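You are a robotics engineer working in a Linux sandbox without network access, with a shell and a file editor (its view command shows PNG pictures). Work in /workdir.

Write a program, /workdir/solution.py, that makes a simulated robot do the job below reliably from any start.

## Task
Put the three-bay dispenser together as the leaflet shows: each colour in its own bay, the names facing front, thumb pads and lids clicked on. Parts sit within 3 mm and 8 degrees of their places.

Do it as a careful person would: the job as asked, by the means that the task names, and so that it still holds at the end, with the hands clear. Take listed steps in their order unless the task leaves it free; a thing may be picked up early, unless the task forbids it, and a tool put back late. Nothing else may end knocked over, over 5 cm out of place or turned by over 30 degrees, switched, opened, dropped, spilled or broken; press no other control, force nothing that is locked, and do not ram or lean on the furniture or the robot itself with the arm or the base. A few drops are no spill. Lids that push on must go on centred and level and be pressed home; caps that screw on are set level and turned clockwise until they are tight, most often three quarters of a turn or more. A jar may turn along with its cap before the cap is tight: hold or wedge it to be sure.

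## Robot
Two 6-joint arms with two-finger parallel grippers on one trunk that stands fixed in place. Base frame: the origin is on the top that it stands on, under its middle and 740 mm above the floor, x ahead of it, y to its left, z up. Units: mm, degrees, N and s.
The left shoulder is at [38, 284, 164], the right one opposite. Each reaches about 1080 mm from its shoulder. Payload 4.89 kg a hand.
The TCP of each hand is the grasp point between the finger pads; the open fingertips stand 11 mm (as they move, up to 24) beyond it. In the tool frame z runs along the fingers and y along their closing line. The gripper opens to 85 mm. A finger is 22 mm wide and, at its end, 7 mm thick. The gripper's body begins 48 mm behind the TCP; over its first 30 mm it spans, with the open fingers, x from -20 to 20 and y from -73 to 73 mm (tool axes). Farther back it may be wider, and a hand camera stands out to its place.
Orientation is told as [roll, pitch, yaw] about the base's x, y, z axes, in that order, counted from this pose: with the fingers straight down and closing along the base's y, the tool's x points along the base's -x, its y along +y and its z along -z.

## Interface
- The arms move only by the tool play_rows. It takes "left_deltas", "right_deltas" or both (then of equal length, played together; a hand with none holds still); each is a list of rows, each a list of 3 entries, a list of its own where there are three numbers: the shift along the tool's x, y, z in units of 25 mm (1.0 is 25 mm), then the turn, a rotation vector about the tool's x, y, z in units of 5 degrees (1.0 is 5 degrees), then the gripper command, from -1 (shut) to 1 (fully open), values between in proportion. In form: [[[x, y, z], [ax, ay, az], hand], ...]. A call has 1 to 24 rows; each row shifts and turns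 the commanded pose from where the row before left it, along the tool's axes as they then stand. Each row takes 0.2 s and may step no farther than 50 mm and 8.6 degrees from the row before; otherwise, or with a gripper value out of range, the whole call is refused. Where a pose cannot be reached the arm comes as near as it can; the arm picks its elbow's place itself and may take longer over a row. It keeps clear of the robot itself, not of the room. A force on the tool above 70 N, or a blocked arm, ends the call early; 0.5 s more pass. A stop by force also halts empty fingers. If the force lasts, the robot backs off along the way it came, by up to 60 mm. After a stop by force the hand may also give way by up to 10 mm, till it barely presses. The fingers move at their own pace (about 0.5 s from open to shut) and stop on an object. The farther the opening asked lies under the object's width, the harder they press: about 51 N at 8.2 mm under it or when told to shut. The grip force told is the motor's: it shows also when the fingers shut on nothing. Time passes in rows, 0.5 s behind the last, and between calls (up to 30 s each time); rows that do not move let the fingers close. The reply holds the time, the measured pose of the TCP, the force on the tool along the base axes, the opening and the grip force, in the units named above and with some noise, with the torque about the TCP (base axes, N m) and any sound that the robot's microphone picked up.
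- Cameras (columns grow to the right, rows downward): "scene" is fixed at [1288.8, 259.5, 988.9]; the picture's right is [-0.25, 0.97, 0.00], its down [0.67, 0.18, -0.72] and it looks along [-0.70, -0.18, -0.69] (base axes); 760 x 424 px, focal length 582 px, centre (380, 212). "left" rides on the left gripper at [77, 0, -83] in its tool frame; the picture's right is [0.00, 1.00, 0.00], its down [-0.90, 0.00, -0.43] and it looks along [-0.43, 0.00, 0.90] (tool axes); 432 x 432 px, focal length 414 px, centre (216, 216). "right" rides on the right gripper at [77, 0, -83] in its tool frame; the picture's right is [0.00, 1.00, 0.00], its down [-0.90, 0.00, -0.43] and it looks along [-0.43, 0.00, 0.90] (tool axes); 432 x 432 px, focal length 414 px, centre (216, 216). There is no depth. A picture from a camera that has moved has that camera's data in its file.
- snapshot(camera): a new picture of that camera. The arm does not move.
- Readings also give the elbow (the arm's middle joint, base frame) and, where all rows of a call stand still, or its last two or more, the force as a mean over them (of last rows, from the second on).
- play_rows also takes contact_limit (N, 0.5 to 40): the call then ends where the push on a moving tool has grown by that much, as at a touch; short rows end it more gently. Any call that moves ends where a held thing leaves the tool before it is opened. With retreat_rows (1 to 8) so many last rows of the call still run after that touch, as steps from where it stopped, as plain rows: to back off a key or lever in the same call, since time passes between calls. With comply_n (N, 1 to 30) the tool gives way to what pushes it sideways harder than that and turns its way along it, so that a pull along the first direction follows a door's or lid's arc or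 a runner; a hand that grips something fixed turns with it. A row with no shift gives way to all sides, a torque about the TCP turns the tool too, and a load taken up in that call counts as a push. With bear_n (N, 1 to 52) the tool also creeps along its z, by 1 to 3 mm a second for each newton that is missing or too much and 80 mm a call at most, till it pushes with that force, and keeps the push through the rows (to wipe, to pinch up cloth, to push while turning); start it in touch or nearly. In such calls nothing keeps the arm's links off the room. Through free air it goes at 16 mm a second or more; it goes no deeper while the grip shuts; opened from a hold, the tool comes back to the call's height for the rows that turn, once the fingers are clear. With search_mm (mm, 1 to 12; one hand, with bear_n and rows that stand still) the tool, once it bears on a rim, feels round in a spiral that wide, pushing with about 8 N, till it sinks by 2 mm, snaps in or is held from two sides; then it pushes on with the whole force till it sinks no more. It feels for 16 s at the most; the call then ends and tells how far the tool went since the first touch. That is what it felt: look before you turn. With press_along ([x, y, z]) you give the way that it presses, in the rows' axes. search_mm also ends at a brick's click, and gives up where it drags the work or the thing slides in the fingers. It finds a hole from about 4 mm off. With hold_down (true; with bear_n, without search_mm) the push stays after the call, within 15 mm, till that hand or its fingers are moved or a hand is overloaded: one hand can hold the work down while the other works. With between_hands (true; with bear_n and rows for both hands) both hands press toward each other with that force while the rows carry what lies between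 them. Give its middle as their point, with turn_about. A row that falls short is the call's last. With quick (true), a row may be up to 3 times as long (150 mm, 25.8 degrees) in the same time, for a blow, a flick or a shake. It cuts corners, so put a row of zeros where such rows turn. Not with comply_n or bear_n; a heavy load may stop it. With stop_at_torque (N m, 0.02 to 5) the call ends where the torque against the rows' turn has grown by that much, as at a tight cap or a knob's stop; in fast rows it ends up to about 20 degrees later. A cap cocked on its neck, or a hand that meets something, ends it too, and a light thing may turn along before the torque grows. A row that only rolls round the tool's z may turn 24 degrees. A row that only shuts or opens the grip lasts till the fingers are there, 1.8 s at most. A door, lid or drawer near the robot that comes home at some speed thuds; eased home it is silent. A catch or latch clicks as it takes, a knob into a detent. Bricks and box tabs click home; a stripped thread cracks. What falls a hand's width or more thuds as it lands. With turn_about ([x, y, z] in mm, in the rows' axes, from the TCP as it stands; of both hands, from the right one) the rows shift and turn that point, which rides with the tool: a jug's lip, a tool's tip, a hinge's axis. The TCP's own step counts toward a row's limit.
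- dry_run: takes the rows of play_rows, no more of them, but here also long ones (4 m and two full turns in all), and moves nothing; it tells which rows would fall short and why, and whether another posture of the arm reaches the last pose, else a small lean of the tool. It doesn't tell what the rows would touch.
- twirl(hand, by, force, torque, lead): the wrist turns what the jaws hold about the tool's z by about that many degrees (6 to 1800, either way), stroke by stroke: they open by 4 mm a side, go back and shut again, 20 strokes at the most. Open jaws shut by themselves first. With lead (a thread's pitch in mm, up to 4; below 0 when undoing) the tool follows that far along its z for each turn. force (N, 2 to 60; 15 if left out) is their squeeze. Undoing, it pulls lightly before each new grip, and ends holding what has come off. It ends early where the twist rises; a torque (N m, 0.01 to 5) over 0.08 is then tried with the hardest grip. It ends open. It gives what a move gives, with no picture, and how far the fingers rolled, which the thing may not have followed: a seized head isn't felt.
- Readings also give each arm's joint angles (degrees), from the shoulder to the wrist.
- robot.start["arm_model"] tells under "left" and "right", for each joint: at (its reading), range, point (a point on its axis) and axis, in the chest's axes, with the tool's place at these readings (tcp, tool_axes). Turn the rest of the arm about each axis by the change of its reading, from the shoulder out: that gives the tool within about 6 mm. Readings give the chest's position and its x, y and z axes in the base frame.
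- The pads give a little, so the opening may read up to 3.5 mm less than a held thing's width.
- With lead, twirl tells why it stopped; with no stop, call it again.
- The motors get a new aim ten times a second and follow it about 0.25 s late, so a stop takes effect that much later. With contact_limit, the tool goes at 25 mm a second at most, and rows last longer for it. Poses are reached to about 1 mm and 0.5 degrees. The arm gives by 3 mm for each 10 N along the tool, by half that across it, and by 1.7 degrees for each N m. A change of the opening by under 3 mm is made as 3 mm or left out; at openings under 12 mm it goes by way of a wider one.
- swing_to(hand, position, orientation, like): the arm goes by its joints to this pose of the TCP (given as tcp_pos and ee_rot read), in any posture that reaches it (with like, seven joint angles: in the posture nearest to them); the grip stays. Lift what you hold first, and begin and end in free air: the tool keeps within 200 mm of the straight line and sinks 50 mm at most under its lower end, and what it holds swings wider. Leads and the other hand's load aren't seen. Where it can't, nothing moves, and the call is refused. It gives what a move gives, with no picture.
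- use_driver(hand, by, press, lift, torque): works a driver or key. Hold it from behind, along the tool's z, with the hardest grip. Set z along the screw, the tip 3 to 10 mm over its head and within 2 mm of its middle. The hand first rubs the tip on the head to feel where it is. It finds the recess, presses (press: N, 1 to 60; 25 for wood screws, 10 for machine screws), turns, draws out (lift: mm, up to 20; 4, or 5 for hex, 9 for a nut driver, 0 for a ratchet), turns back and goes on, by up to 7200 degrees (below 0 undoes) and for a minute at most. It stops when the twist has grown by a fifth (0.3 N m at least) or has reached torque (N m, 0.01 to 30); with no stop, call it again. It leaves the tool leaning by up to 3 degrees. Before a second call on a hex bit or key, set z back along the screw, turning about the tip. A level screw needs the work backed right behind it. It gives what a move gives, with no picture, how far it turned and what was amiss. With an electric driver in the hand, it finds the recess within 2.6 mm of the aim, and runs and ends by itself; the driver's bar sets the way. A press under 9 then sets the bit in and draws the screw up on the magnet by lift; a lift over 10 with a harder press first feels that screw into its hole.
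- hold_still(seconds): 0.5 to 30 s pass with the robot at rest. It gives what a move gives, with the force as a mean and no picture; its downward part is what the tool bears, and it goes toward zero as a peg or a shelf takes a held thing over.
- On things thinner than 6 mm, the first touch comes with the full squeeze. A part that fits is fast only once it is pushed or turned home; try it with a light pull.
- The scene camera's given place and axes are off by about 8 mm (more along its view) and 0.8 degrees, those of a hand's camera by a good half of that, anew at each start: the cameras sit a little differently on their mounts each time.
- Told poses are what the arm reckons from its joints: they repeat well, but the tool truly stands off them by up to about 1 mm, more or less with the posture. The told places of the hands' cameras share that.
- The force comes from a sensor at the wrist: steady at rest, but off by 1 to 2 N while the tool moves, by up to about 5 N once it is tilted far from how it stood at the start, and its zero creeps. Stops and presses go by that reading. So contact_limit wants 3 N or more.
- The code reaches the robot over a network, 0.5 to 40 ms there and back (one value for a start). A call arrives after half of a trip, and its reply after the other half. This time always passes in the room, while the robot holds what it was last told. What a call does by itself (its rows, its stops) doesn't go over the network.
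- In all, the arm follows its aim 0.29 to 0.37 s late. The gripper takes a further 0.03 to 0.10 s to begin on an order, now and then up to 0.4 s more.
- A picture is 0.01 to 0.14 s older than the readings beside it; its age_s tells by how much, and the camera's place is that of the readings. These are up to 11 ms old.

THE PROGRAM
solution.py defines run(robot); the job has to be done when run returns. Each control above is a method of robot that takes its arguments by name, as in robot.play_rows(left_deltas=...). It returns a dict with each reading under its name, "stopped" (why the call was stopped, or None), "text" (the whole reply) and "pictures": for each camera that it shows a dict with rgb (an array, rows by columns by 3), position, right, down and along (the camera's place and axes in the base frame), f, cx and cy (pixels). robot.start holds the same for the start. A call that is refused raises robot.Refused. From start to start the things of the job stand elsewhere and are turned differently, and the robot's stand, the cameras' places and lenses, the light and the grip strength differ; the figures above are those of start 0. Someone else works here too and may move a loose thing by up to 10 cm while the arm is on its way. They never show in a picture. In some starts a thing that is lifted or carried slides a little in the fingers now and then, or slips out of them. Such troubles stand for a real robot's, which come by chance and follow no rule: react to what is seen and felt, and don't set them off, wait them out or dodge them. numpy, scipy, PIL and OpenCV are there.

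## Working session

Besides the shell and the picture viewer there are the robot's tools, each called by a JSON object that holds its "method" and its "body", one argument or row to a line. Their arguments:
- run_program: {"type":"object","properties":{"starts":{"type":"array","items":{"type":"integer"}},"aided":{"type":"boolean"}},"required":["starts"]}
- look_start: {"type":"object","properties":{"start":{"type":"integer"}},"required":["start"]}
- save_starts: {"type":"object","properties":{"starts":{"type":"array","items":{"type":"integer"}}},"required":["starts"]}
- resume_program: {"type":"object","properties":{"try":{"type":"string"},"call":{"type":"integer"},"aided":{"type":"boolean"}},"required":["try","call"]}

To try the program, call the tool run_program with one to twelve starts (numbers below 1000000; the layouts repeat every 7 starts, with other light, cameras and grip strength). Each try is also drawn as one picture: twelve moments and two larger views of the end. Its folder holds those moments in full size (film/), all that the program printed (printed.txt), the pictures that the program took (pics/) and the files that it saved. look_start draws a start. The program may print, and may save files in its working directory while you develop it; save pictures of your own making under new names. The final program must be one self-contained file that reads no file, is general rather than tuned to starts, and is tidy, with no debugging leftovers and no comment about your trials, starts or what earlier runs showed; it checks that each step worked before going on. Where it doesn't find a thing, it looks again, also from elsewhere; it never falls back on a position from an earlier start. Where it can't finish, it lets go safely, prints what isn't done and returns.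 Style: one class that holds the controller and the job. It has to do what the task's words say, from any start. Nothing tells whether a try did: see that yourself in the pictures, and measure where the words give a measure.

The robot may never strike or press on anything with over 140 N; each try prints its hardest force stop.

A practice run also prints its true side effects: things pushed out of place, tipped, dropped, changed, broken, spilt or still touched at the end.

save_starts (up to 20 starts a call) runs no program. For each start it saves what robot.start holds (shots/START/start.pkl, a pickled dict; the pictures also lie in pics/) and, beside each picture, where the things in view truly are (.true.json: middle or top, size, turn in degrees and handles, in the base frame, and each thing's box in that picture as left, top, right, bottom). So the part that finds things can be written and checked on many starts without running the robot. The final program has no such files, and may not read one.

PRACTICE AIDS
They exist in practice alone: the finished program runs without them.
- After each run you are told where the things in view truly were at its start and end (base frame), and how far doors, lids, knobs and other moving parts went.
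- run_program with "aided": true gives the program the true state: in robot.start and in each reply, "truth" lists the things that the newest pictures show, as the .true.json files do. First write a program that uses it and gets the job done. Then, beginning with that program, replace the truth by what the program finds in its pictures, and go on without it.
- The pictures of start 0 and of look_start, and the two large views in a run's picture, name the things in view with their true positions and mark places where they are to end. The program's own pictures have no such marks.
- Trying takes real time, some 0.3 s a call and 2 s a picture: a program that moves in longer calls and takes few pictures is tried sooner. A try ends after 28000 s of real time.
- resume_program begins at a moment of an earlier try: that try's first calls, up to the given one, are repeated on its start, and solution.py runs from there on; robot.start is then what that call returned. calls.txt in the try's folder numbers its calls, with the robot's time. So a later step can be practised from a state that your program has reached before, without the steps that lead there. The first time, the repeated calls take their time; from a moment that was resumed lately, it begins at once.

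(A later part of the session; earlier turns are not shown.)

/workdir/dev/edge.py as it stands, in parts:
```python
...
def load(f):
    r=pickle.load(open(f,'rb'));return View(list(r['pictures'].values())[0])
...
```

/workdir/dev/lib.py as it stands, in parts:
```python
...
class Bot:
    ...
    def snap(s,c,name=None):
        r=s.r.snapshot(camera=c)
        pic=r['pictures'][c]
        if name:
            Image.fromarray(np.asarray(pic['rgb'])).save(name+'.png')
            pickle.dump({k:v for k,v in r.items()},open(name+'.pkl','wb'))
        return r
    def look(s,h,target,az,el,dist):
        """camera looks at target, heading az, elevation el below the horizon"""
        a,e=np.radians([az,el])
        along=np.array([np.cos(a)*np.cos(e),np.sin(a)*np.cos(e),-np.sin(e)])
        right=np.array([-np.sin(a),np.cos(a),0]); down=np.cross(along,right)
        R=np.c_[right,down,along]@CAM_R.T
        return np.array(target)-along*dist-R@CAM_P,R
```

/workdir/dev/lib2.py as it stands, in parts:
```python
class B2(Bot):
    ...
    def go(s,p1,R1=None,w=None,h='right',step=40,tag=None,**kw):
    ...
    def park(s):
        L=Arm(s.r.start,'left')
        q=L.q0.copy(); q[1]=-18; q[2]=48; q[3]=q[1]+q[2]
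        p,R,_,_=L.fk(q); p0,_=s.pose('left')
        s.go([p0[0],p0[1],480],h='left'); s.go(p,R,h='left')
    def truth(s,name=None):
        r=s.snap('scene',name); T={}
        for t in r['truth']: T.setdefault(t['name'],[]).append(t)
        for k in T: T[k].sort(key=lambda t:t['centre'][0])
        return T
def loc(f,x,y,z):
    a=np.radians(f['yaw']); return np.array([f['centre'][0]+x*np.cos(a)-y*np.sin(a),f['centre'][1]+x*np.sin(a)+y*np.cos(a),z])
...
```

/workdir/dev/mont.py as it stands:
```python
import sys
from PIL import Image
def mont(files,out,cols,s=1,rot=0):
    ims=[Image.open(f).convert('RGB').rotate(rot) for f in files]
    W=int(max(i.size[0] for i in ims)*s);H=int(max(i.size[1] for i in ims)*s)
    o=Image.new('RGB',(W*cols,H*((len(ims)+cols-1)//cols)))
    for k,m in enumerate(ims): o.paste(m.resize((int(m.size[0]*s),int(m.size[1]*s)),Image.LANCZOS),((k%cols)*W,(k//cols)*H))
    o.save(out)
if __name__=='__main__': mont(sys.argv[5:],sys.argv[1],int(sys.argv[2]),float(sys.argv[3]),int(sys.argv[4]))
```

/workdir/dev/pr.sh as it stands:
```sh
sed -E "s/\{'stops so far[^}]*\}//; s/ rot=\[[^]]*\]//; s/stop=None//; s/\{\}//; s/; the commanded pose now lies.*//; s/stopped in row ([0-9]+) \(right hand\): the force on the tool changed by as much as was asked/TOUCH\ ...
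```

```bash
cd /workdir && bash dev/pr.sh runs/008_start3/printed.txt | cut -c1-260
```

```text
===== pink
at part        t=92.8 p=[266.6, -115.6, 31.1] cmd=[267.0, -116.0, 31.8] F=[-0.2, -0.4, 0.9] T=[0.04, -0.03, 0.01] w=46.4 g=0.1  
shut           t=94.5 p=[266.6, -115.6, 31.1] cmd=[267.0, -116.0, 31.8] F=[-0.1, -0.1, 0.6] T=[-0.01, -0.01, 0.01] w=30.0 g=49.6  
above          t=99.7 p=[399.9, 47.4, 119.7] cmd=[400.2, 47.6, 120.3] F=[-0.1, -0.1, 0.8] T=[0.0, -0.01, 0.01] w=30.0 g=49.4  
seat tcp z 104.3
touch          t=101.5 p=[399.9, 47.6, 104.8] cmd=[400.2, 47.6, 101.3] F=[0.0, 0.1, 1.8] T=[0.01, -0.03, 0.02] w=30.0 g=49.6 stop=TOUCH5
press          t=102.4 p=[400.3, 47.9, 104.7] cmd=[400.2, 47.6, 102.8] F=[-1.7, -1.3, 6.5] T=[0.01, -0.06, 0.01] w=30.0 g=49.4  
press          t=103.3 p=[400.3, 47.9, 104.7] cmd=[400.2, 47.6, 100.8] F=[-2.5, -2.0, 11.0] T=[-0.03, -0.03, 0.01] w=30.0 g=50.0  
press          t=104.1 p=[400.3, 47.9, 104.6] cmd=[400.2, 47.6, 98.8] F=[-3.8, -3.2, 15.6] T=[-0.03, -0.03, 0.01] w=30.0 g=49.2  
press          t=105.0 p=[400.3, 47.9, 104.6] cmd=[400.2, 47.6, 96.8] F=[-4.6, -4.3, 20.6] T=[-0.05, 0.03, 0.01] w=30.0 g=49.3  
press          t=105.8 p=[400.3, 47.9, 104.5] cmd=[400.2, 47.6, 94.8] F=[-5.7, -5.0, 25.1] T=[-0.09, 0.04, 0.01] w=30.0 g=49.5  
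press          t=106.7 p=[400.2, 47.8, 103.4] cmd=[400.2, 47.6, 92.8] F=[-7.1, -6.3, 28.6] T=[-0.16, 0.06, -0.01] w=30.0 g=50.4  {'heard': 'snap', 'stops so far': '2, the hardest at 70 N'}
relax          t=107.6 p=[400.2, 47.8, 103.4] cmd=[400.2, 47.6, 103.4] F=[-0.5, -0.1, 1.6] T=[0.02, -0.12, -0.01] w=30.0 g=50.1  
open           t=108.6 p=[400.2, 47.7, 103.4] cmd=[400.2, 47.6, 103.4] F=[-0.7, -0.4, 1.1] T=[0.04, -0.09, 0.01] w=41.6 g=0.1  
up             t=109.7 p=[399.9, 47.5, 163.0] cmd=[400.2, 47.6, 163.4] F=[-0.5, -0.2, -0.5] T=[0.02, -0.09, 0.01] w=41.6 g=0.0  
[('dispenser frame', [371.0, 73.0, 56.0], 49.0, 0), ('pink thumb pad', [401.0, 47.0, 85.0], -40.0, 0)] want [400.2  47.6   0. ]
===== yellow
at part        t=116.0 p=[229.4, -168.9, 31.0] cmd=[230.0, -170.0, 31.8] F=[-0.1, -0.7, 0.8] T=[0.08, 0.0, 0.01] w=45.6 g=0.1  
shut           t=117.1 p=[229.1, -169.0, 31.3] cmd=[230.0, -170.0, 31.8] F=[-0.6, -0.2, 0.2] T=[0.01, -0.08, 0.0] w=30.0 g=49.6  
above          t=122.3 p=[353.6, -4.2, 120.8] cmd=[353.2, -4.2, 120.3] F=[0.2, -0.5, 0.6] T=[0.05, 0.02, 0.02] w=30.0 g=49.9  
seat tcp z 104.3
touch          t=123.8 p=[353.4, -4.6, 111.7] cmd=[353.2, -4.2, 101.3] F=[0.2, -0.6, 0.3] T=[0.04, -0.02, 0.0] w=30.0 g=49.9 stop=TOUCH5
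press          t=124.7 p=[353.1, -4.2, 112.3] cmd=[353.2, -4.2, 109.7] F=[0.1, -2.4, 3.4] T=[-0.02, -0.01, 0.0] w=30.0 g=50.0  
press          t=125.5 p=[353.1, -4.3, 112.1] cmd=[353.2, -4.2, 107.7] F=[-1.4, -3.4, 10.2] T=[-0.08, 0.0, -0.01] w=30.0 g=49.3  
press          t=126.4 p=[352.9, -4.1, 111.8] cmd=[353.2, -4.2, 105.7] F=[-2.5, -5.9, 15.9] T=[-0.19, 0.0, -0.03] w=30.0 g=49.4  
press          t=127.3 p=[353.4, -4.4, 105.4] cmd=[353.2, -4.2, 103.7] F=[0.5, -3.8, 3.8] T=[0.04, -0.05, 0.01] w=30.0 g=50.0  
press          t=128.1 p=[353.4, -4.4, 105.3] cmd=[353.2, -4.2, 101.7] F=[-0.3, -5.8, 9.1] T=[-0.01, 0.03, 0.01] w=30.0 g=49.6  
press          t=129.0 p=[353.4, -4.5, 105.2] cmd=[353.2, -4.2, 99.7] F=[-1.4, -7.2, 14.2] T=[0.02, 0.08, 0.01] w=30.0 g=49.9  
press          t=129.8 p=[353.6, -4.6, 103.6] cmd=[353.2, -4.2, 97.7] F=[-0.7, -6.5, 15.5] T=[-0.03, 0.03, 0.01] w=30.0 g=50.1  
press          t=130.7 p=[353.6, -4.6, 103.6] cmd=[353.2, -4.2, 95.7] F=[-2.6, -7.5, 19.9] T=[-0.07, 0.07, 0.01] w=30.0 g=49.5  
press          t=131.6 p=[353.6, -4.6, 103.3] cmd=[353.2, -4.2, 93.7] F=[-3.3, -8.3, 24.2] T=[-0.11, 0.1, 0.0] w=30.0 g=50.1  
relax          t=132.4 p=[353.6, -4.3, 104.3] cmd=[353.2, -4.2, 103.3] F=[0.9, -4.6, 3.8] T=[0.05, 0.05, 0.0] w=30.0 g=49.8  
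open           t=133.9 p=[353.6, -4.4, 104.3] cmd=[353.2, -4.2, 103.3] F=[0.2, -0.7, 0.9] T=[0.08, 0.04, 0.01] w=41.6 g=0.1  
up             t=135.0 p=[352.9, -3.6, 164.2] cmd=[353.2, -4.2, 163.3] F=[-0.2, -0.4, 0.4] T=[0.04, -0.03, 0.0] w=41.6 g=0.0  
[('yellow thumb pad', [355.0, -5.0, 86.0], -40.0, 0)] want [354.3  -5.2   0. ]
===== teal
at part        t=141.5 p=[198.5, -215.2, 34.9] cmd=[198.7, -216.3, 34.1] F=[0.3, -0.8, -0.1] T=[0.04, 0.01, -0.02] w=45.6 g=0.1  
shut           t=142.8 p=[198.6, -215.2, 35.0] cmd=[198.7, -216.3, 34.1] F=[-0.1, -0.8, 0.7] T=[0.06, -0.03, -0.02] w=30.0 g=49.9  
above          t=148.3 p=[452.9, 96.0, 124.0] cmd=[452.3, 95.1, 122.6] F=[-0.4, -0.6, 0.6] T=[0.06, -0.09, -0.05] w=30.0 g=49.8  
seat tcp z 106.62690595128697
touch          t=149.6 p=[452.8, 95.9, 116.9] cmd=[452.3, 95.1, 103.6] F=[-0.1, -0.7, 0.8] T=[0.07, -0.07, -0.05] w=30.0 g=50.1 stop=TOUCH4
press          t=150.5 p=[452.4, 94.5, 115.8] cmd=[452.3, 95.1, 114.9] F=[0.4, -1.2, 1.9] T=[0.14, -0.03, -0.06] w=30.0 g=49.4  
press          t=151.4 p=[452.7, 94.1, 113.9] cmd=[452.3, 95.1, 112.9] F=[1.0, -1.4, 1.2] T=[0.07, -0.12, -0.07] w=30.0 g=50.0  
press          t=152.2 p=[452.9, 94.5, 112.3] cmd=[452.3, 95.1, 110.9] F=[0.9, -2.7, 2.0] T=[-0.06, -0.21, -0.04] w=30.0 g=49.3  
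press          t=153.1 p=[453.0, 94.3, 109.8] cmd=[452.3, 95.1, 108.9] F=[2.8, -2.3, 1.8] T=[0.04, -0.24, -0.07] w=30.0 g=49.7  
press          t=153.9 p=[453.1, 94.2, 109.2] cmd=[452.3, 95.1, 106.9] F=[0.7, -4.4, 3.8] T=[0.03, -0.09, -0.05] w=30.0 g=50.3  
press          t=154.8 p=[453.1, 94.1, 108.9] cmd=[452.3, 95.1, 104.9] F=[2.1, -3.4, 9.1] T=[0.09, -0.05, -0.06] w=30.0 g=49.4  
press          t=155.7 p=[453.2, 94.2, 108.6] cmd=[452.3, 95.1, 102.9] F=[1.5, -3.7, 11.5] T=[0.12, 0.0, -0.06] w=30.0 g=50.0  
press          t=156.5 p=[453.3, 94.2, 108.5] cmd=[452.3, 95.1, 100.9] F=[0.5, -4.2, 15.9] T=[0.08, 0.05, -0.04] w=30.0 g=49.7  
press          t=157.4 p=[453.6, 94.2, 108.3] cmd=[452.3, 95.1, 98.9] F=[0.2, -5.1, 20.4] T=[0.13, 0.07, -0.04] w=30.0 g=49.7  
relax          t=158.3 p=[453.2, 94.2, 108.9] cmd=[452.3, 95.1, 108.3] F=[3.4, -1.9, 0.8] T=[0.04, -0.12, -0.05] w=30.0 g=50.3  
open           t=159.3 p=[451.9, 94.6, 108.6] cmd=[452.3, 95.1, 108.3] F=[-0.6, -0.3, 0.6] T=[0.04, -0.13, -0.05] w=41.6 g=0.2  
up             t=160.4 p=[452.5, 94.9, 169.0] cmd=[452.3, 95.1, 168.3] F=[-0.9, -0.8, 0.3] T=[0.1, -0.14, -0.09] w=41.6 g=0.1  
[('teal thumb pad', [447.0, 100.0, 86.0], -40.0, 0)] want [446.1 100.4   0. ]
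===== rinse
at part        t=167.5 p=[460.7, 256.9, 100.5] cmd=[461.0, 258.0, 99.4] F=[0.1, -0.2, 0.5] T=[0.02, 0.01, 0.0] w=65.6 g=0.0  
shut           t=169.3 p=[460.7, 256.9, 100.6] cmd=[461.0, 258.0, 99.4] F=[0.3, -0.1, 0.6] T=[0.03, 0.02, -0.01] w=50.0 g=49.7  
above          t=174.2 p=[361.1, 80.3, 203.5] cmd=[361.3, 81.4, 203.4] F=[-0.4, 0.3, 0.0] T=[-0.05, -0.07, -0.01] w=50.0 g=49.2  
seat tcp z 187.4
touch          t=176.2 p=[361.7, 80.9, 188.4] cmd=[361.3, 81.4, 184.4] F=[-0.4, -0.6, 1.1] T=[0.02, -0.06, 0.01] w=50.0 g=49.8 stop=TOUCH5
relax          t=177.1 p=[361.7, 80.9, 188.4] cmd=[361.3, 81.4, 188.4] F=[-0.1, -0.4, 0.6] T=[0.03, -0.05, 0.01] w=50.0 g=49.4  
open           t=178.1 p=[360.4, 81.3, 188.4] cmd=[361.3, 81.4, 188.4] F=[0.2, -0.5, 0.0] T=[0.05, 0.02, -0.01] w=62.0 g=0.1  
up             t=179.2 p=[360.3, 81.0, 248.6] cmd=[361.3, 81.4, 248.4] F=[0.3, -0.2, -0.3] T=[0.01, 0.03, -0.02] w=62.0 g=0.1  
[('dispenser frame', [371.0, 73.0, 56.0], 49.0, 0), ('dispenser pump', [362.0, 81.0, 71.0], -57.0, 0), ('rinse chamber', [362.0, 81.0, 142.0], 49.0, 0)] want [361.3  81.4   0. ]
===== gel
at part        t=185.3 p=[522.2, 317.4, 99.0] cmd=[523.3, 317.4, 99.1] F=[0.5, -0.1, 0.4] T=[0.01, 0.08, 0.01] w=66.0 g=0.0  
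shut           t=187.0 p=[522.2, 317.4, 99.3] cmd=[523.3, 317.4, 99.1] F=[0.4, -0.6, 0.3] T=[0.04, 0.09, 0.01] w=50.0 g=50.4  
above          t=192.2 p=[405.3, 132.8, 202.9] cmd=[406.1, 132.9, 203.1] F=[-0.3, -0.5, -0.5] T=[0.05, -0.01, -0.01] w=50.0 g=49.7  
seat tcp z 187.07488591446125
touch          t=193.8 p=[405.1, 132.4, 195.0] cmd=[406.1, 132.9, 184.1] F=[-0.4, -0.2, -1.5] T=[0.01, -0.04, -0.03] w=50.0 g=49.6 stop=TOUCH5
relax          t=194.6 p=[406.3, 133.2, 194.6] cmd=[406.1, 132.9, 195.0] F=[-0.4, -0.5, -1.0] T=[0.0, 0.01, 0.0] w=50.0 g=50.0  
open           t=195.7 p=[406.4, 133.2, 194.6] cmd=[406.1, 132.9, 195.0] F=[0.1, -0.3, -0.2] T=[0.03, 0.02, 0.0] w=62.0 g=0.0  
up             t=196.7 p=[406.3, 133.1, 254.9] cmd=[406.1, 132.9, 255.0] F=[0.1, -0.3, -0.8] T=[0.04, 0.01, 0.0] w=62.0 g=0.0  
[('dispenser pump', [408.0, 134.0, 71.0], -61.0, 0), ('gel chamber', [408.0, 134.0, 142.0], 49.0, 0)] want [407.3 134.2   0. ]
===== shampoo
at part        t=203.0 p=[585.2, 375.7, 98.2] cmd=[584.5, 375.7, 97.4] F=[-0.1, -1.0, 0.0] T=[0.16, -0.01, 0.02] w=66.0 g=0.1  
shut           t=204.7 p=[585.1, 375.8, 98.7] cmd=[584.5, 375.7, 97.4] F=[0.0, -1.1, 0.3] T=[0.13, 0.07, 0.04] w=50.0 g=49.5  
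above          t=211.3 p=[309.5, 22.0, 201.2] cmd=[309.5, 21.7, 201.4] F=[0.0, 0.1, -0.6] T=[0.0, 0.04, -0.03] w=50.0 g=49.4  
seat tcp z 185.3949866425843
touch          t=212.8 p=[310.0, 22.6, 194.2] cmd=[309.5, 21.7, 182.4] F=[-0.3, -0.1, -1.0] T=[0.05, -0.01, -0.03] w=50.0 g=50.1 stop=TOUCH4
relax          t=213.7 p=[309.7, 21.4, 194.4] cmd=[309.5, 21.7, 194.2] F=[-0.4, 0.7, 0.0] T=[0.09, 0.05, -0.03] w=50.0 g=49.6  
open           t=214.7 p=[309.7, 21.4, 194.4] cmd=[309.5, 21.7, 194.2] F=[-0.2, -0.3, 0.2] T=[0.07, 0.0, -0.02] w=62.0 g=0.2  
up             t=215.8 p=[309.5, 21.1, 254.0] cmd=[309.5, 21.7, 254.2] F=[-0.1, -0.5, -0.2] T=[0.12, 0.01, -0.01] w=62.0 g=0.0  
[('dispenser pump', [316.0, 29.0, 71.0], -60.0, 0), ('shampoo chamber', [315.0, 29.0, 142.0], 49.0, 0)] want [315.4  28.6   0. ]
===== lid0
at part        t=221.8 p=[530.8, 186.2, 41.4] cmd=[531.0, 186.0, 40.3] F=[-0.2, -0.7, 0.6] T=[0.09, -0.03, 0.0] w=30.0 g=0.0  
shut           t=222.9 p=[530.8, 186.2, 41.4] cmd=[531.0, 186.0, 40.3] F=[-0.5, -0.6, 1.4] T=[0.06, -0.07, 0.01] w=14.0 g=50.2  
above          t=227.1 p=[406.6, 134.3, 233.0] cmd=[407.3, 134.2, 232.3] F=[-0.4, -0.5, 0.3] T=[0.07, -0.05, 0.0] w=14.0 g=49.6  
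seat tcp z 220.3
touch          t=228.7 p=[407.0, 134.7, 223.5] cmd=[407.3, 134.2, 217.3] F=[0.0, -0.4, 1.6] T=[0.1, -0.04, -0.01] w=14.0 g=50.0 stop=TOUCH4
press          t=229.6 p=[406.9, 133.8, 223.6] cmd=[407.3, 134.2, 221.5] F=[0.0, 0.5, 5.3] T=[0.19, -0.07, -0.01] w=14.0 g=50.0  
press          t=230.4 p=[407.1, 134.2, 223.4] cmd=[407.3, 134.2, 219.5] F=[-0.2, 0.2, 9.4] T=[0.09, -0.04, -0.01] w=14.0 g=50.0  
press          t=231.3 p=[407.7, 133.9, 223.2] cmd=[407.3, 134.2, 217.5] F=[-1.1, -0.2, 13.6] T=[0.12, -0.05, 0.0] w=14.0 g=49.7  
press          t=232.2 p=[407.4, 134.0, 222.2] cmd=[407.3, 134.2, 215.5] F=[-0.9, 0.3, 14.9] T=[0.1, 0.12, -0.02] w=14.0 g=50.0  {'heard': 'snap', 'stops so far': '2, the hardest at 70 N'}
relax          t=233.0 p=[406.7, 133.6, 222.4] cmd=[407.3, 134.2, 222.2] F=[0.2, 0.5, 0.5] T=[0.15, -0.11, -0.01] w=14.0 g=49.9  
open           t=234.1 p=[406.7, 133.6, 222.1] cmd=[407.3, 134.2, 222.2] F=[0.3, -0.3, 0.0] T=[0.03, 0.03, -0.02] w=25.6 g=0.2  
up             t=235.2 p=[406.8, 133.8, 281.7] cmd=[407.3, 134.2, 282.2] F=[-0.5, -0.6, -0.8] T=[0.06, -0.07, 0.0] w=25.6 g=0.1  
[('dispenser pump', [408.0, 133.0, 71.0], -61.0, 0), ('gel chamber', [408.0, 133.0, 142.0], 49.0, 0), ('chamber lid', [408.0, 133.0, 198.0], 49.0, 0)] want [407.3 134.2   0. ]
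===== lid1
at part        t=240.9 p=[591.3, 245.3, 40.5] cmd=[596.0, 248.0, 40.3] F=[-0.3, -0.5, 1.7] T=[0.04, -0.03, 0.0] w=29.6 g=0.1  
shut           t=242.2 p=[591.4, 245.7, 41.4] cmd=[596.0, 248.0, 40.3] F=[-0.6, -0.8, 3.3] T=[-0.01, -0.08, -0.01] w=14.0 g=49.8  
above          t=247.3 p=[356.0, 77.9, 230.8] cmd=[360.2, 82.4, 232.3] F=[0.0, -0.1, 0.1] T=[0.0, 0.01, 0.0] w=14.0 g=49.7  
seat tcp z 220.3
touch          t=248.9 p=[357.0, 78.1, 223.5] cmd=[360.2, 82.4, 217.3] F=[0.0, -0.6, 1.3] T=[0.03, -0.13, -0.01] w=14.0 g=50.2 stop=TOUCH4
press          t=249.7 p=[359.4, 81.6, 223.8] cmd=[360.2, 82.4, 221.5] F=[-1.0, -2.1, 5.4] T=[-0.09, 0.02, 0.0] w=14.0 g=49.6  
press          t=250.6 p=[359.4, 81.6, 223.6] cmd=[360.2, 82.4, 219.5] F=[-0.8, -2.2, 9.3] T=[-0.08, 0.04, 0.0] w=14.0 g=49.7  
press          t=251.5 p=[359.7, 81.7, 223.4] cmd=[360.2, 82.4, 217.5] F=[-1.3, -2.3, 14.0] T=[-0.07, 0.03, -0.01] w=14.0 g=49.6  
press          t=252.3 p=[360.2, 82.3, 223.2] cmd=[360.2, 82.4, 215.5] F=[-1.8, -2.7, 16.5] T=[-0.04, 0.0, -0.01] w=14.0 g=50.0  
press          t=253.2 p=[359.5, 81.5, 222.2] cmd=[360.2, 82.4, 213.5] F=[-3.4, -5.7, 20.7] T=[-0.46, 0.26, -0.01] w=14.0 g=50.0  {'heard': 'snap', 'stops so far': '2, the hardest at 70 N'}
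relax          t=254.1 p=[358.9, 81.5, 222.6] cmd=[360.2, 82.4, 222.2] F=[-0.7, -2.9, 1.5] T=[-0.29, 0.03, -0.03] w=14.0 g=50.1  
open           t=255.1 p=[359.4, 82.1, 222.4] cmd=[360.2, 82.4, 222.2] F=[-0.3, -0.8, -0.2] T=[0.09, -0.04, -0.01] w=25.6 g=0.1  
up             t=256.2 p=[359.8, 82.1, 282.1] cmd=[360.2, 82.4, 282.2] F=[-0.3, -0.1, 0.0] T=[-0.01, -0.06, -0.02] w=25.6 g=0.1  
[('dispenser frame', [371.0, 73.0, 56.0], 49.0, 0), ('dispenser pump', [362.0, 82.0, 71.0], -57.0, 0), ('rinse chamber', [362.0, 82.0, 142.0], 49.0, 0), ('chamber lid', [362.0, 82.0, 198.0], 49.0, 0)] want [361.3  81.4   0. ]
===== lid2
at part        t=262.7 p=[652.0, 303.8, 42.9] cmd=[653.8, 303.0, 42.7] F=[-0.3, -0.3, 2.8] T=[0.03, 0.01, -0.03] w=29.6 g=0.1  
shut           t=264.0 p=[651.9, 303.9, 43.9] cmd=[653.8, 303.0, 42.7] F=[0.2, -0.6, 4.7] T=[0.02, 0.02, 0.02] w=14.0 g=49.5  
above          t=269.9 p=[308.2, 20.2, 235.0] cmd=[308.8, 21.0, 234.7] F=[-0.8, -0.4, 0.5] T=[0.06, -0.06, -0.02] w=14.0 g=49.7  
seat tcp z 222.71892621061997
touch          t=271.5 p=[308.3, 20.3, 225.8] cmd=[308.8, 21.0, 219.7] F=[-0.5, -0.5, 1.9] T=[0.06, -0.04, -0.03] w=14.0 g=49.7 stop=TOUCH4
press          t=272.3 p=[308.9, 20.7, 225.6] cmd=[308.8, 21.0, 223.8] F=[-1.4, -0.8, 5.4] T=[0.03, 0.02, -0.02] w=14.0 g=50.1  
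press          t=273.2 p=[308.8, 20.7, 225.5] cmd=[308.8, 21.0, 221.8] F=[-1.9, -1.0, 9.5] T=[0.01, -0.01, -0.05] w=14.0 g=50.0  
press          t=274.1 p=[308.8, 20.8, 225.4] cmd=[308.8, 21.0, 219.8] F=[-1.8, -1.5, 13.8] T=[0.04, 0.03, -0.02] w=14.0 g=49.4  
press          t=274.9 p=[308.8, 21.0, 225.2] cmd=[308.8, 21.0, 217.8] F=[-1.8, -1.7, 18.1] T=[0.06, 0.02, -0.02] w=14.0 g=49.8  
press          t=275.8 p=[309.1, 21.4, 224.9] cmd=[308.8, 21.0, 215.8] F=[-1.8, -1.9, 20.4] T=[0.12, -0.02, -0.01] w=14.0 g=50.3  
press          t=276.6 p=[308.9, 21.4, 224.3] cmd=[308.8, 21.0, 213.8] F=[-2.7, -2.9, 23.7] T=[-0.14, 0.2, 0.01] w=14.0 g=49.7  {'heard': 'snap', 'stops so far': '2, the hardest at 70 N'}
relax          t=277.5 p=[308.9, 21.3, 224.5] cmd=[308.8, 21.0, 224.3] F=[-0.1, 0.2, 1.4] T=[0.04, -0.05, -0.02] w=14.0 g=49.6  
open           t=278.6 p=[308.8, 21.3, 224.4] cmd=[308.8, 21.0, 224.3] F=[-0.2, -0.2, 0.3] T=[0.04, 0.01, -0.02] w=25.6 g=0.1  
up             t=279.6 p=[309.4, 21.2, 284.6] cmd=[308.8, 21.0, 284.3] F=[-0.1, -0.3, -0.1] T=[0.06, 0.02, -0.01] w=25.6 g=0.0  
[('dispenser pump', [316.0, 29.0, 71.0], -60.0, 0), ('shampoo chamber', [316.0, 30.0, 142.0], 49.0, 0), ('chamber lid', [316.0, 30.0, 198.0], 49.0, 0)] want [315.4  28.6   0. ]
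```

View /workdir/runs/008_start3/film.png

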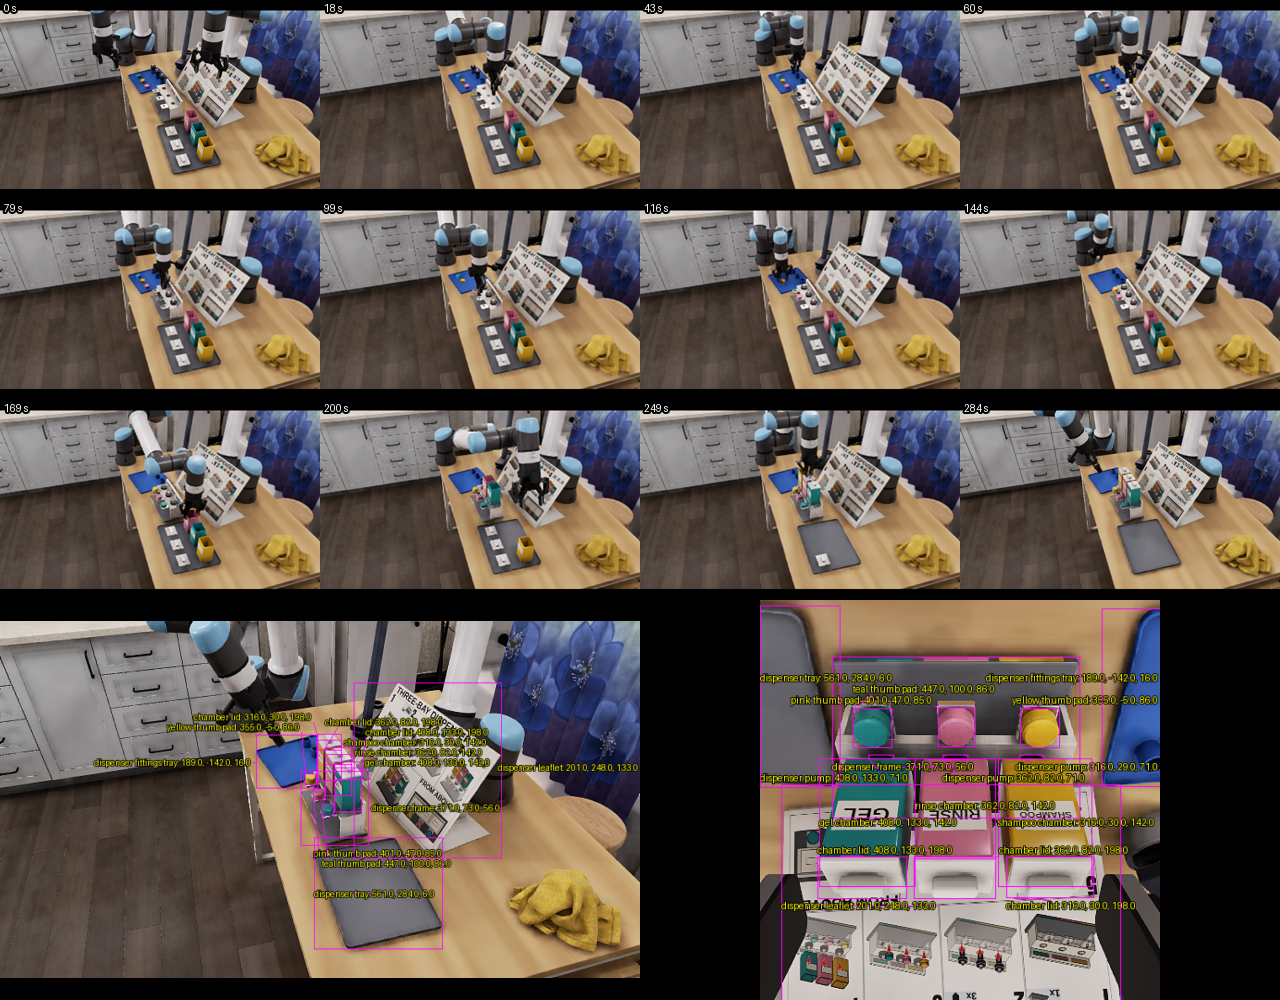

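```bash
cd /workdir && ls runs/008_start3 | head -60 && python3 dev/mont.py /tmp/m1.png 4 1 0 runs/008_start3/{pink_above,pink_done,teal_above,rinse_above,gel_above,shampoo_done,lid0_above,lid0_done,lid1_above,lid2_above,lid2_done,end}.png; python3 -c "
import pickle,pprint
s=pickle.load(open('shots/0/start.pkl','rb'))
pprint.pprint(s['arm_model']['right'],width=200,compact=True); print([k for k in s]); print(s['text'][:1500])"
```

```text
calls.txt
end.pkl
end.png
film
film.png
gel_above.pkl
gel_above.png
gel_done.pkl
gel_done.png
lid0_above.pkl
lid0_above.png
lid0_done.pkl
lid0_done.png
lid1_above.pkl
lid1_above.png
lid1_done.pkl
lid1_done.png
lid2_above.pkl
lid2_above.png
lid2_done.pkl
lid2_done.png
pics
pink_above.pkl
pink_above.png
pink_done.pkl
pink_done.png
printed.txt
rinse_above.pkl
rinse_above.png
rinse_done.pkl
rinse_done.png
shampoo_above.pkl
shampoo_above.png
shampoo_done.pkl
shampoo_done.png
solution.py
teal_above.pkl
teal_above.png
teal_done.pkl
teal_done.png
yellow_above.pkl
yellow_above.png
yellow_done.pkl
yellow_done.png
{'at': [7.28, -1.83, 0.0, 100.78, 98.91, 89.99, 7.29],
 'axis': [[0.0, 0.0, 1.0], [-0.1268, 0.9919, 0.0], [0.0, 0.0, 0.0], [-0.1268, 0.9919, 0.0], [0.1268, -0.9919, 0.0], [-0.9919, -0.1268, 0.0008], [-0.0008, 0.0001, -1.0]],
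 'point': [[60.0, -420.0, 0.0], [42.5, -283.1, 0.0], [42.5, -283.1, 0.0], [45.7, -414.8, 424.8], [429.8, -365.7, 363.8], [413.7, -239.7, 363.8], [512.8, -227.0, 263.7]],
 'range': [[-170.0, 170.0], [-95.0, 112.0], [0.0, 0.0], [2.0, 164.0], [-66.0, 273.0], [-170.0, 170.0], [-175.0, 175.0]],
 'slides': [False, False, False, False, False, False, False],
 'tcp': [512.7, -227.0, 121.7],
 'tool_axes': [[-1.0, 0.0002, 0.0008], [0.0002, 1.0, 0.0001], [-0.0008, 0.0001, -1.0]]}
['stopped', 'text', 't', 'left_tcp_pos', 'left_ee_rot', 'left_ft_force', 'left_ft_torque', 'left_gripper_width', 'left_gripper_force', 'left_joint angles', 'left_elbow', 'right_tcp_pos', 'right_ee_rot', 'right_ft_force', 'right_ft_torque', 'right_gripper_width', 'right_gripper_force', 'right_joint angles', 'right_elbow', 'chest position', 'chest axes', 'pictures', 'arm_model']
t: 0.0
left_tcp_pos: [519.9, 210.2, 355.2]
left_ee_rot: [0.0, 0.0, -0.1]
left_ft_force: [-0.1, -0.1, -0.1]
left_ft_torque: [0.02, -0.01, 0.0]
left_gripper_width: 85.1
left_gripper_force: 0.0
left_joint angles: [9.1, -0.6, 0.0, 89.4, 88.8, 90.0, 9.1]
left_elbow: [55.1, 414.0, 588.9]
right_tcp_pos: [512.6, -227.1, 285.8]
right_ee_rot: [0.0, 0.0, 0.0]
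right_ft_force: [0.2, 0.0, 0.0]
right_ft_torque: [0.0, 0.02, 0.0]
right_gripper_width: 85.1
right_gripper_force: 0.0
right_joint angles: [7.3, -1.8, 0.0, 100.8, 98.9, 90.0, 7.3]
right_elbow: [46.1, -415.2, 588.9]
chest position: [0.1, -0.2, 164.0]
chest axes: [[1.0, -0.0002, 0.0], [0.0002, 1.0, 0.0], [0.0, 0.0, 1.0]]
```

View /tmp/m1.png

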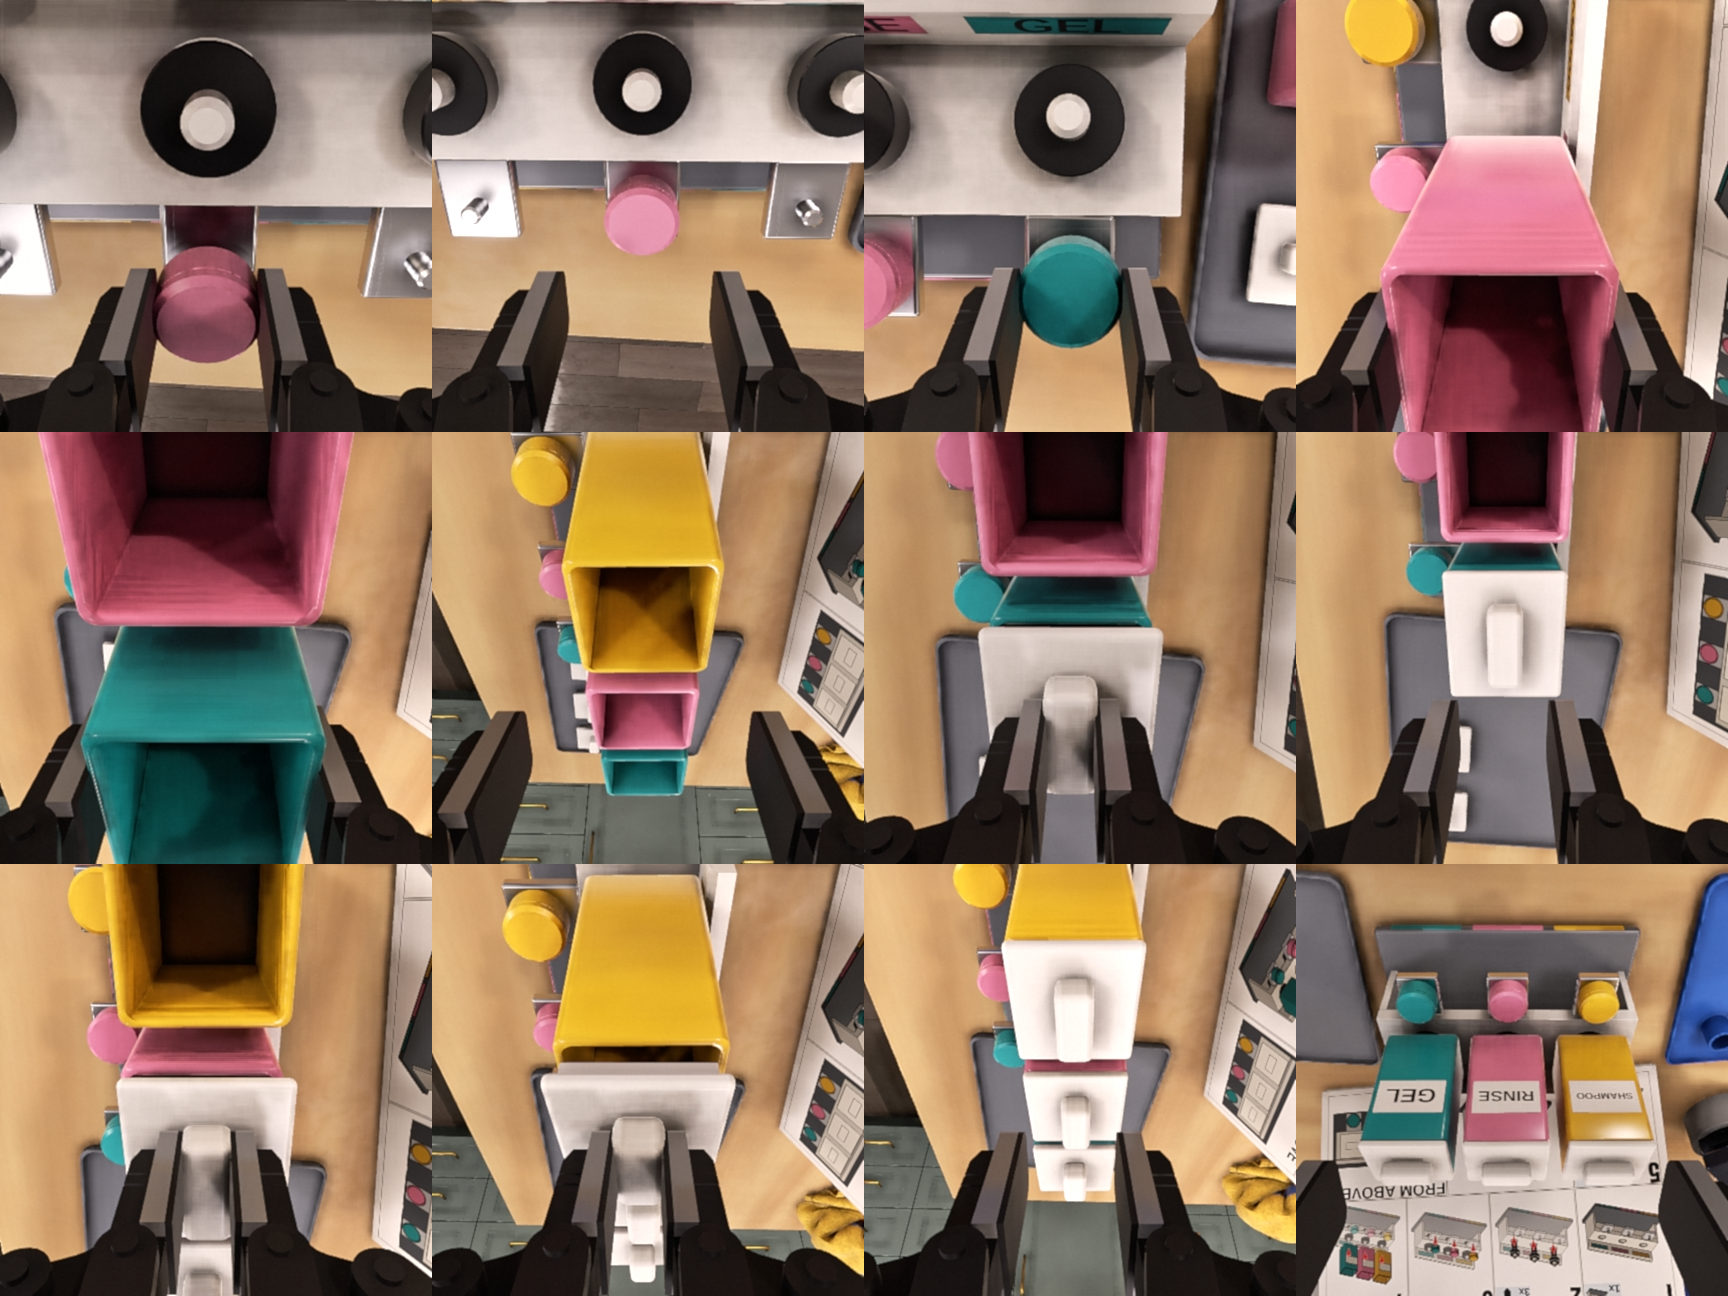

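```bash
cd /workdir && cat dev/a4.py | head -60; cat > dev/e7.py <<'EOF'
import json
def run(robot):
    b=B2(robot); b.park(); T=b.truth(); f=T['dispenser frame'][0]; fy=f['yaw']
    out=[]
    def shot(tag,target,az,el,dist):
        p,R=b.look('right',target,az,el,dist)
        b.go(p,R,step=48)
        r=b.snap('right'); out.append((tag,r['pictures']['right'],b.last['right_tcp_pos'],b.last['right_ee_rot']))
        print(tag,b.last['right_tcp_pos'],p.round(),b.last['right_joint angles'])
    b.go([*b.cmd['right'][0][:2],430],step=48)
    shot('over0',[230,-190,0],50,85,540)
    shot('over1',[390,30,0],50,72,570)
    shot('over2',[560,270,0],50,65,600)
    c=T['gel chamber'][0]['centre']; shot('chamber',c,fy+25,55,330)
    c=T['chamber lid'][1]['centre']; shot('lid',c,fy+15,55,290)
    for k,a in enumerate((90,20,-50)): shot(f'frame{k}',loc(f,0,0,80),fy+a,[60,68,68][k],310)
    c=T['dispenser pump'][1]['centre']; shot('pump',c,55,70,250)
    pickle.dump((T,out),open('data.pkl','wb'))
EOF
cat dev/lib.py dev/kin.py dev/lib2.py dev/e7.py > solution.py
```

```text
import sys;sys.path.insert(0,'/workdir/dev')
from edge import *
D='/workdir/runs/005_start0/'
base=dict(cx=1.38,cy=-.5,cz=-6.76,ra=.326,rb=.351,rc=.196,df=0,k1=0)
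cal=np.array(list(base.values()))
# rectified side views: project on a vertical plane through the part's axis
def side(n,c,az,half=40,z0=0,z1=80,s=8):
    v=load(D+n+'.pkl');a=np.radians(az);u=np.array([-np.sin(a),np.cos(a),0])
    X,Z=np.meshgrid(np.arange(half,-half,-1/s),np.arange(z1,z0,-1/s))
    P=np.array([c[0],c[1],0])+X.reshape(-1,1)*u+Z.reshape(-1,1)*[0,0,1]
    uv=v.proj(P,cal).reshape(*X.shape,2).astype(np.float32)
    im=cv2.remap(v.rgb,uv[...,0],uv[...,1],cv2.INTER_CUBIC)
    im=(255*(im/255.)**.6).astype(np.uint8)
    for z in range(z0,z1,10): cv2.line(im,(0,(z1-z)*s),(20,(z1-z)*s),(255,0,0)); cv2.putText(im,str(z),(22,(z1-z)*s+4),0,.4,(255,0,0))
    return im
V=[load(D+f'pu{k}.pkl') for k in range(5)]+[load(D+'pad0.pkl')]
def arc(c,r,v,far,n=16,span=85):
    az=np.degrees(np.arctan2(c[1]-v.pos[1],c[0]-v.pos[0]))+(0 if far else 180)
    return circle(c,r,n,az-span,az+span)
def model(p,v):
    g=type('o',(),p);m=[]
    for x,y in ((g.x,g.y),(g.x2,g.y2)):
        m+=[arc([x,y,g.z1],g.r,v,1,20),arc([x,y,g.z0],g.r0,v,0,20),arc([x,y,g.zt],g.rt,v,1,10),arc([x,y,g.zb],g.rb_,v,0,10)]
    return m
par=dict(base,x=163,y=-111,x2=119,y2=-159,z1=58,z0=46,r=17,r0=17,zt=69,rt=5.5,zb=58,rb_=6)
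par,out=solve(V,model,par,'x y x2 y2 z1 z0 r r0 zt rt zb rb_'.split(),Ls=(5,4,3,2,2))
draw(V,out,'/tmp/a.png',3,1.4)
V=[load(D+f'pad{k}.pkl') for k in range(3)]+[load(D+f'pu{k}.pkl') for k in (0,1)]
def model(p,v):
    g=type('o',(),p);m=[]
    for x,y in ((g.x,g.y),(g.x2,g.y2)):
        m+=[arc([x,y,g.z1],g.r,v,1,20),arc([x,y,g.z0],g.r0,v,0,20)]
    return m
par=dict(base,x=241,y=-181,x2=197,y2=-230,z1=19,z0=4,r=15,r0=15)
par,out=solve(V,model,par,'x y x2 y2 z1 z0 r r0'.split(),Ls=(5,4,3,2,2))
ims=[side('pu3',(163,-111),150),side('pad1',(241,-181),150),side('lid3',(544+25*.707,99-25*.707),135)]
cv2.imwrite('/tmp/b.png',np.hstack(ims)[...,::-1])
V=[load(D+f'ch{k}.pkl') for k in range(4)]+[load(D+f'lid{k}.pkl') for k in range(4)]
def rect(w,d,z,e,far,n=10,W=29,Dd=25):
    m=[]
    for s in (-1,1):
        if far is None or (s*e[0]<W)==far: m+=[line([s*w,-d+2,z],[s*w,d-2,z],n)]
        if far is None or (s*e[1]<Dd)==far: m+=[line([-w+2,s*d,z],[w-2,s*d,z],n)]
    return m
def eye(v,x,y): return place((v.pos-[x,y,0])[None],(0,0,-45))[0]
def model(p,v):
    g=type('o',(),p);e=eye(v,544,99)
    m=rect(g.w,g.d,g.z,e,True,12)+rect(g.w,g.d,g.z0,e,False,12)+rect(g.hw,g.hd,g.hz,e,True,6)
    return [(place(P,(g.x,g.y,g.yaw)),place(T,(0,0,g.yaw))) for P,T in m]
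par=dict(base,x=544,y=99,yaw=45,w=29,d=25,z=15,z0=11,hw=16,hd=7,hz=28)
par,out=solve(V,model,par,'x y yaw w d z z0 hw hd hz'.split(),Ls=(5,4,3,2,2))
draw(V,out,'/tmp/c.png',4,1.1)
V=V[:4]
def model(p,v):
    g=type('o',(),p);e=eye(v,474,170)
    m=rect(g.w,g.d,g.z,e,True,12)+rect(g.wi,g.di,g.zi,e,False,12)
    if e[1]<-50: m+=[line([-g.lw,-25,g.l0],[g.lw,-25,g.l0],8),line([-g.lw,-25,g.l1],[g.lw,-25,g.l1],8),line([-g.lw,-25,g.l0],[-g.lw,-25,g.l1],4),line([g.lw,-25,g.l0],[g.lw,-25,g.l1],4)]
    return [(place(P,(g.x,g.y,g.yaw)),place(T,(0,0,g.yaw))) for P,T in m]
par=dict(base,x=474,y=170,yaw=45,w=29,d=25,z=104,wi=26.5,di=22.5,zi=104,lw=25,l0=50,l1=76)
par,out=solve(V,model,par,'x y yaw w d z wi di lw l0 l1'.split(),Ls=(4,3,2,2))
```

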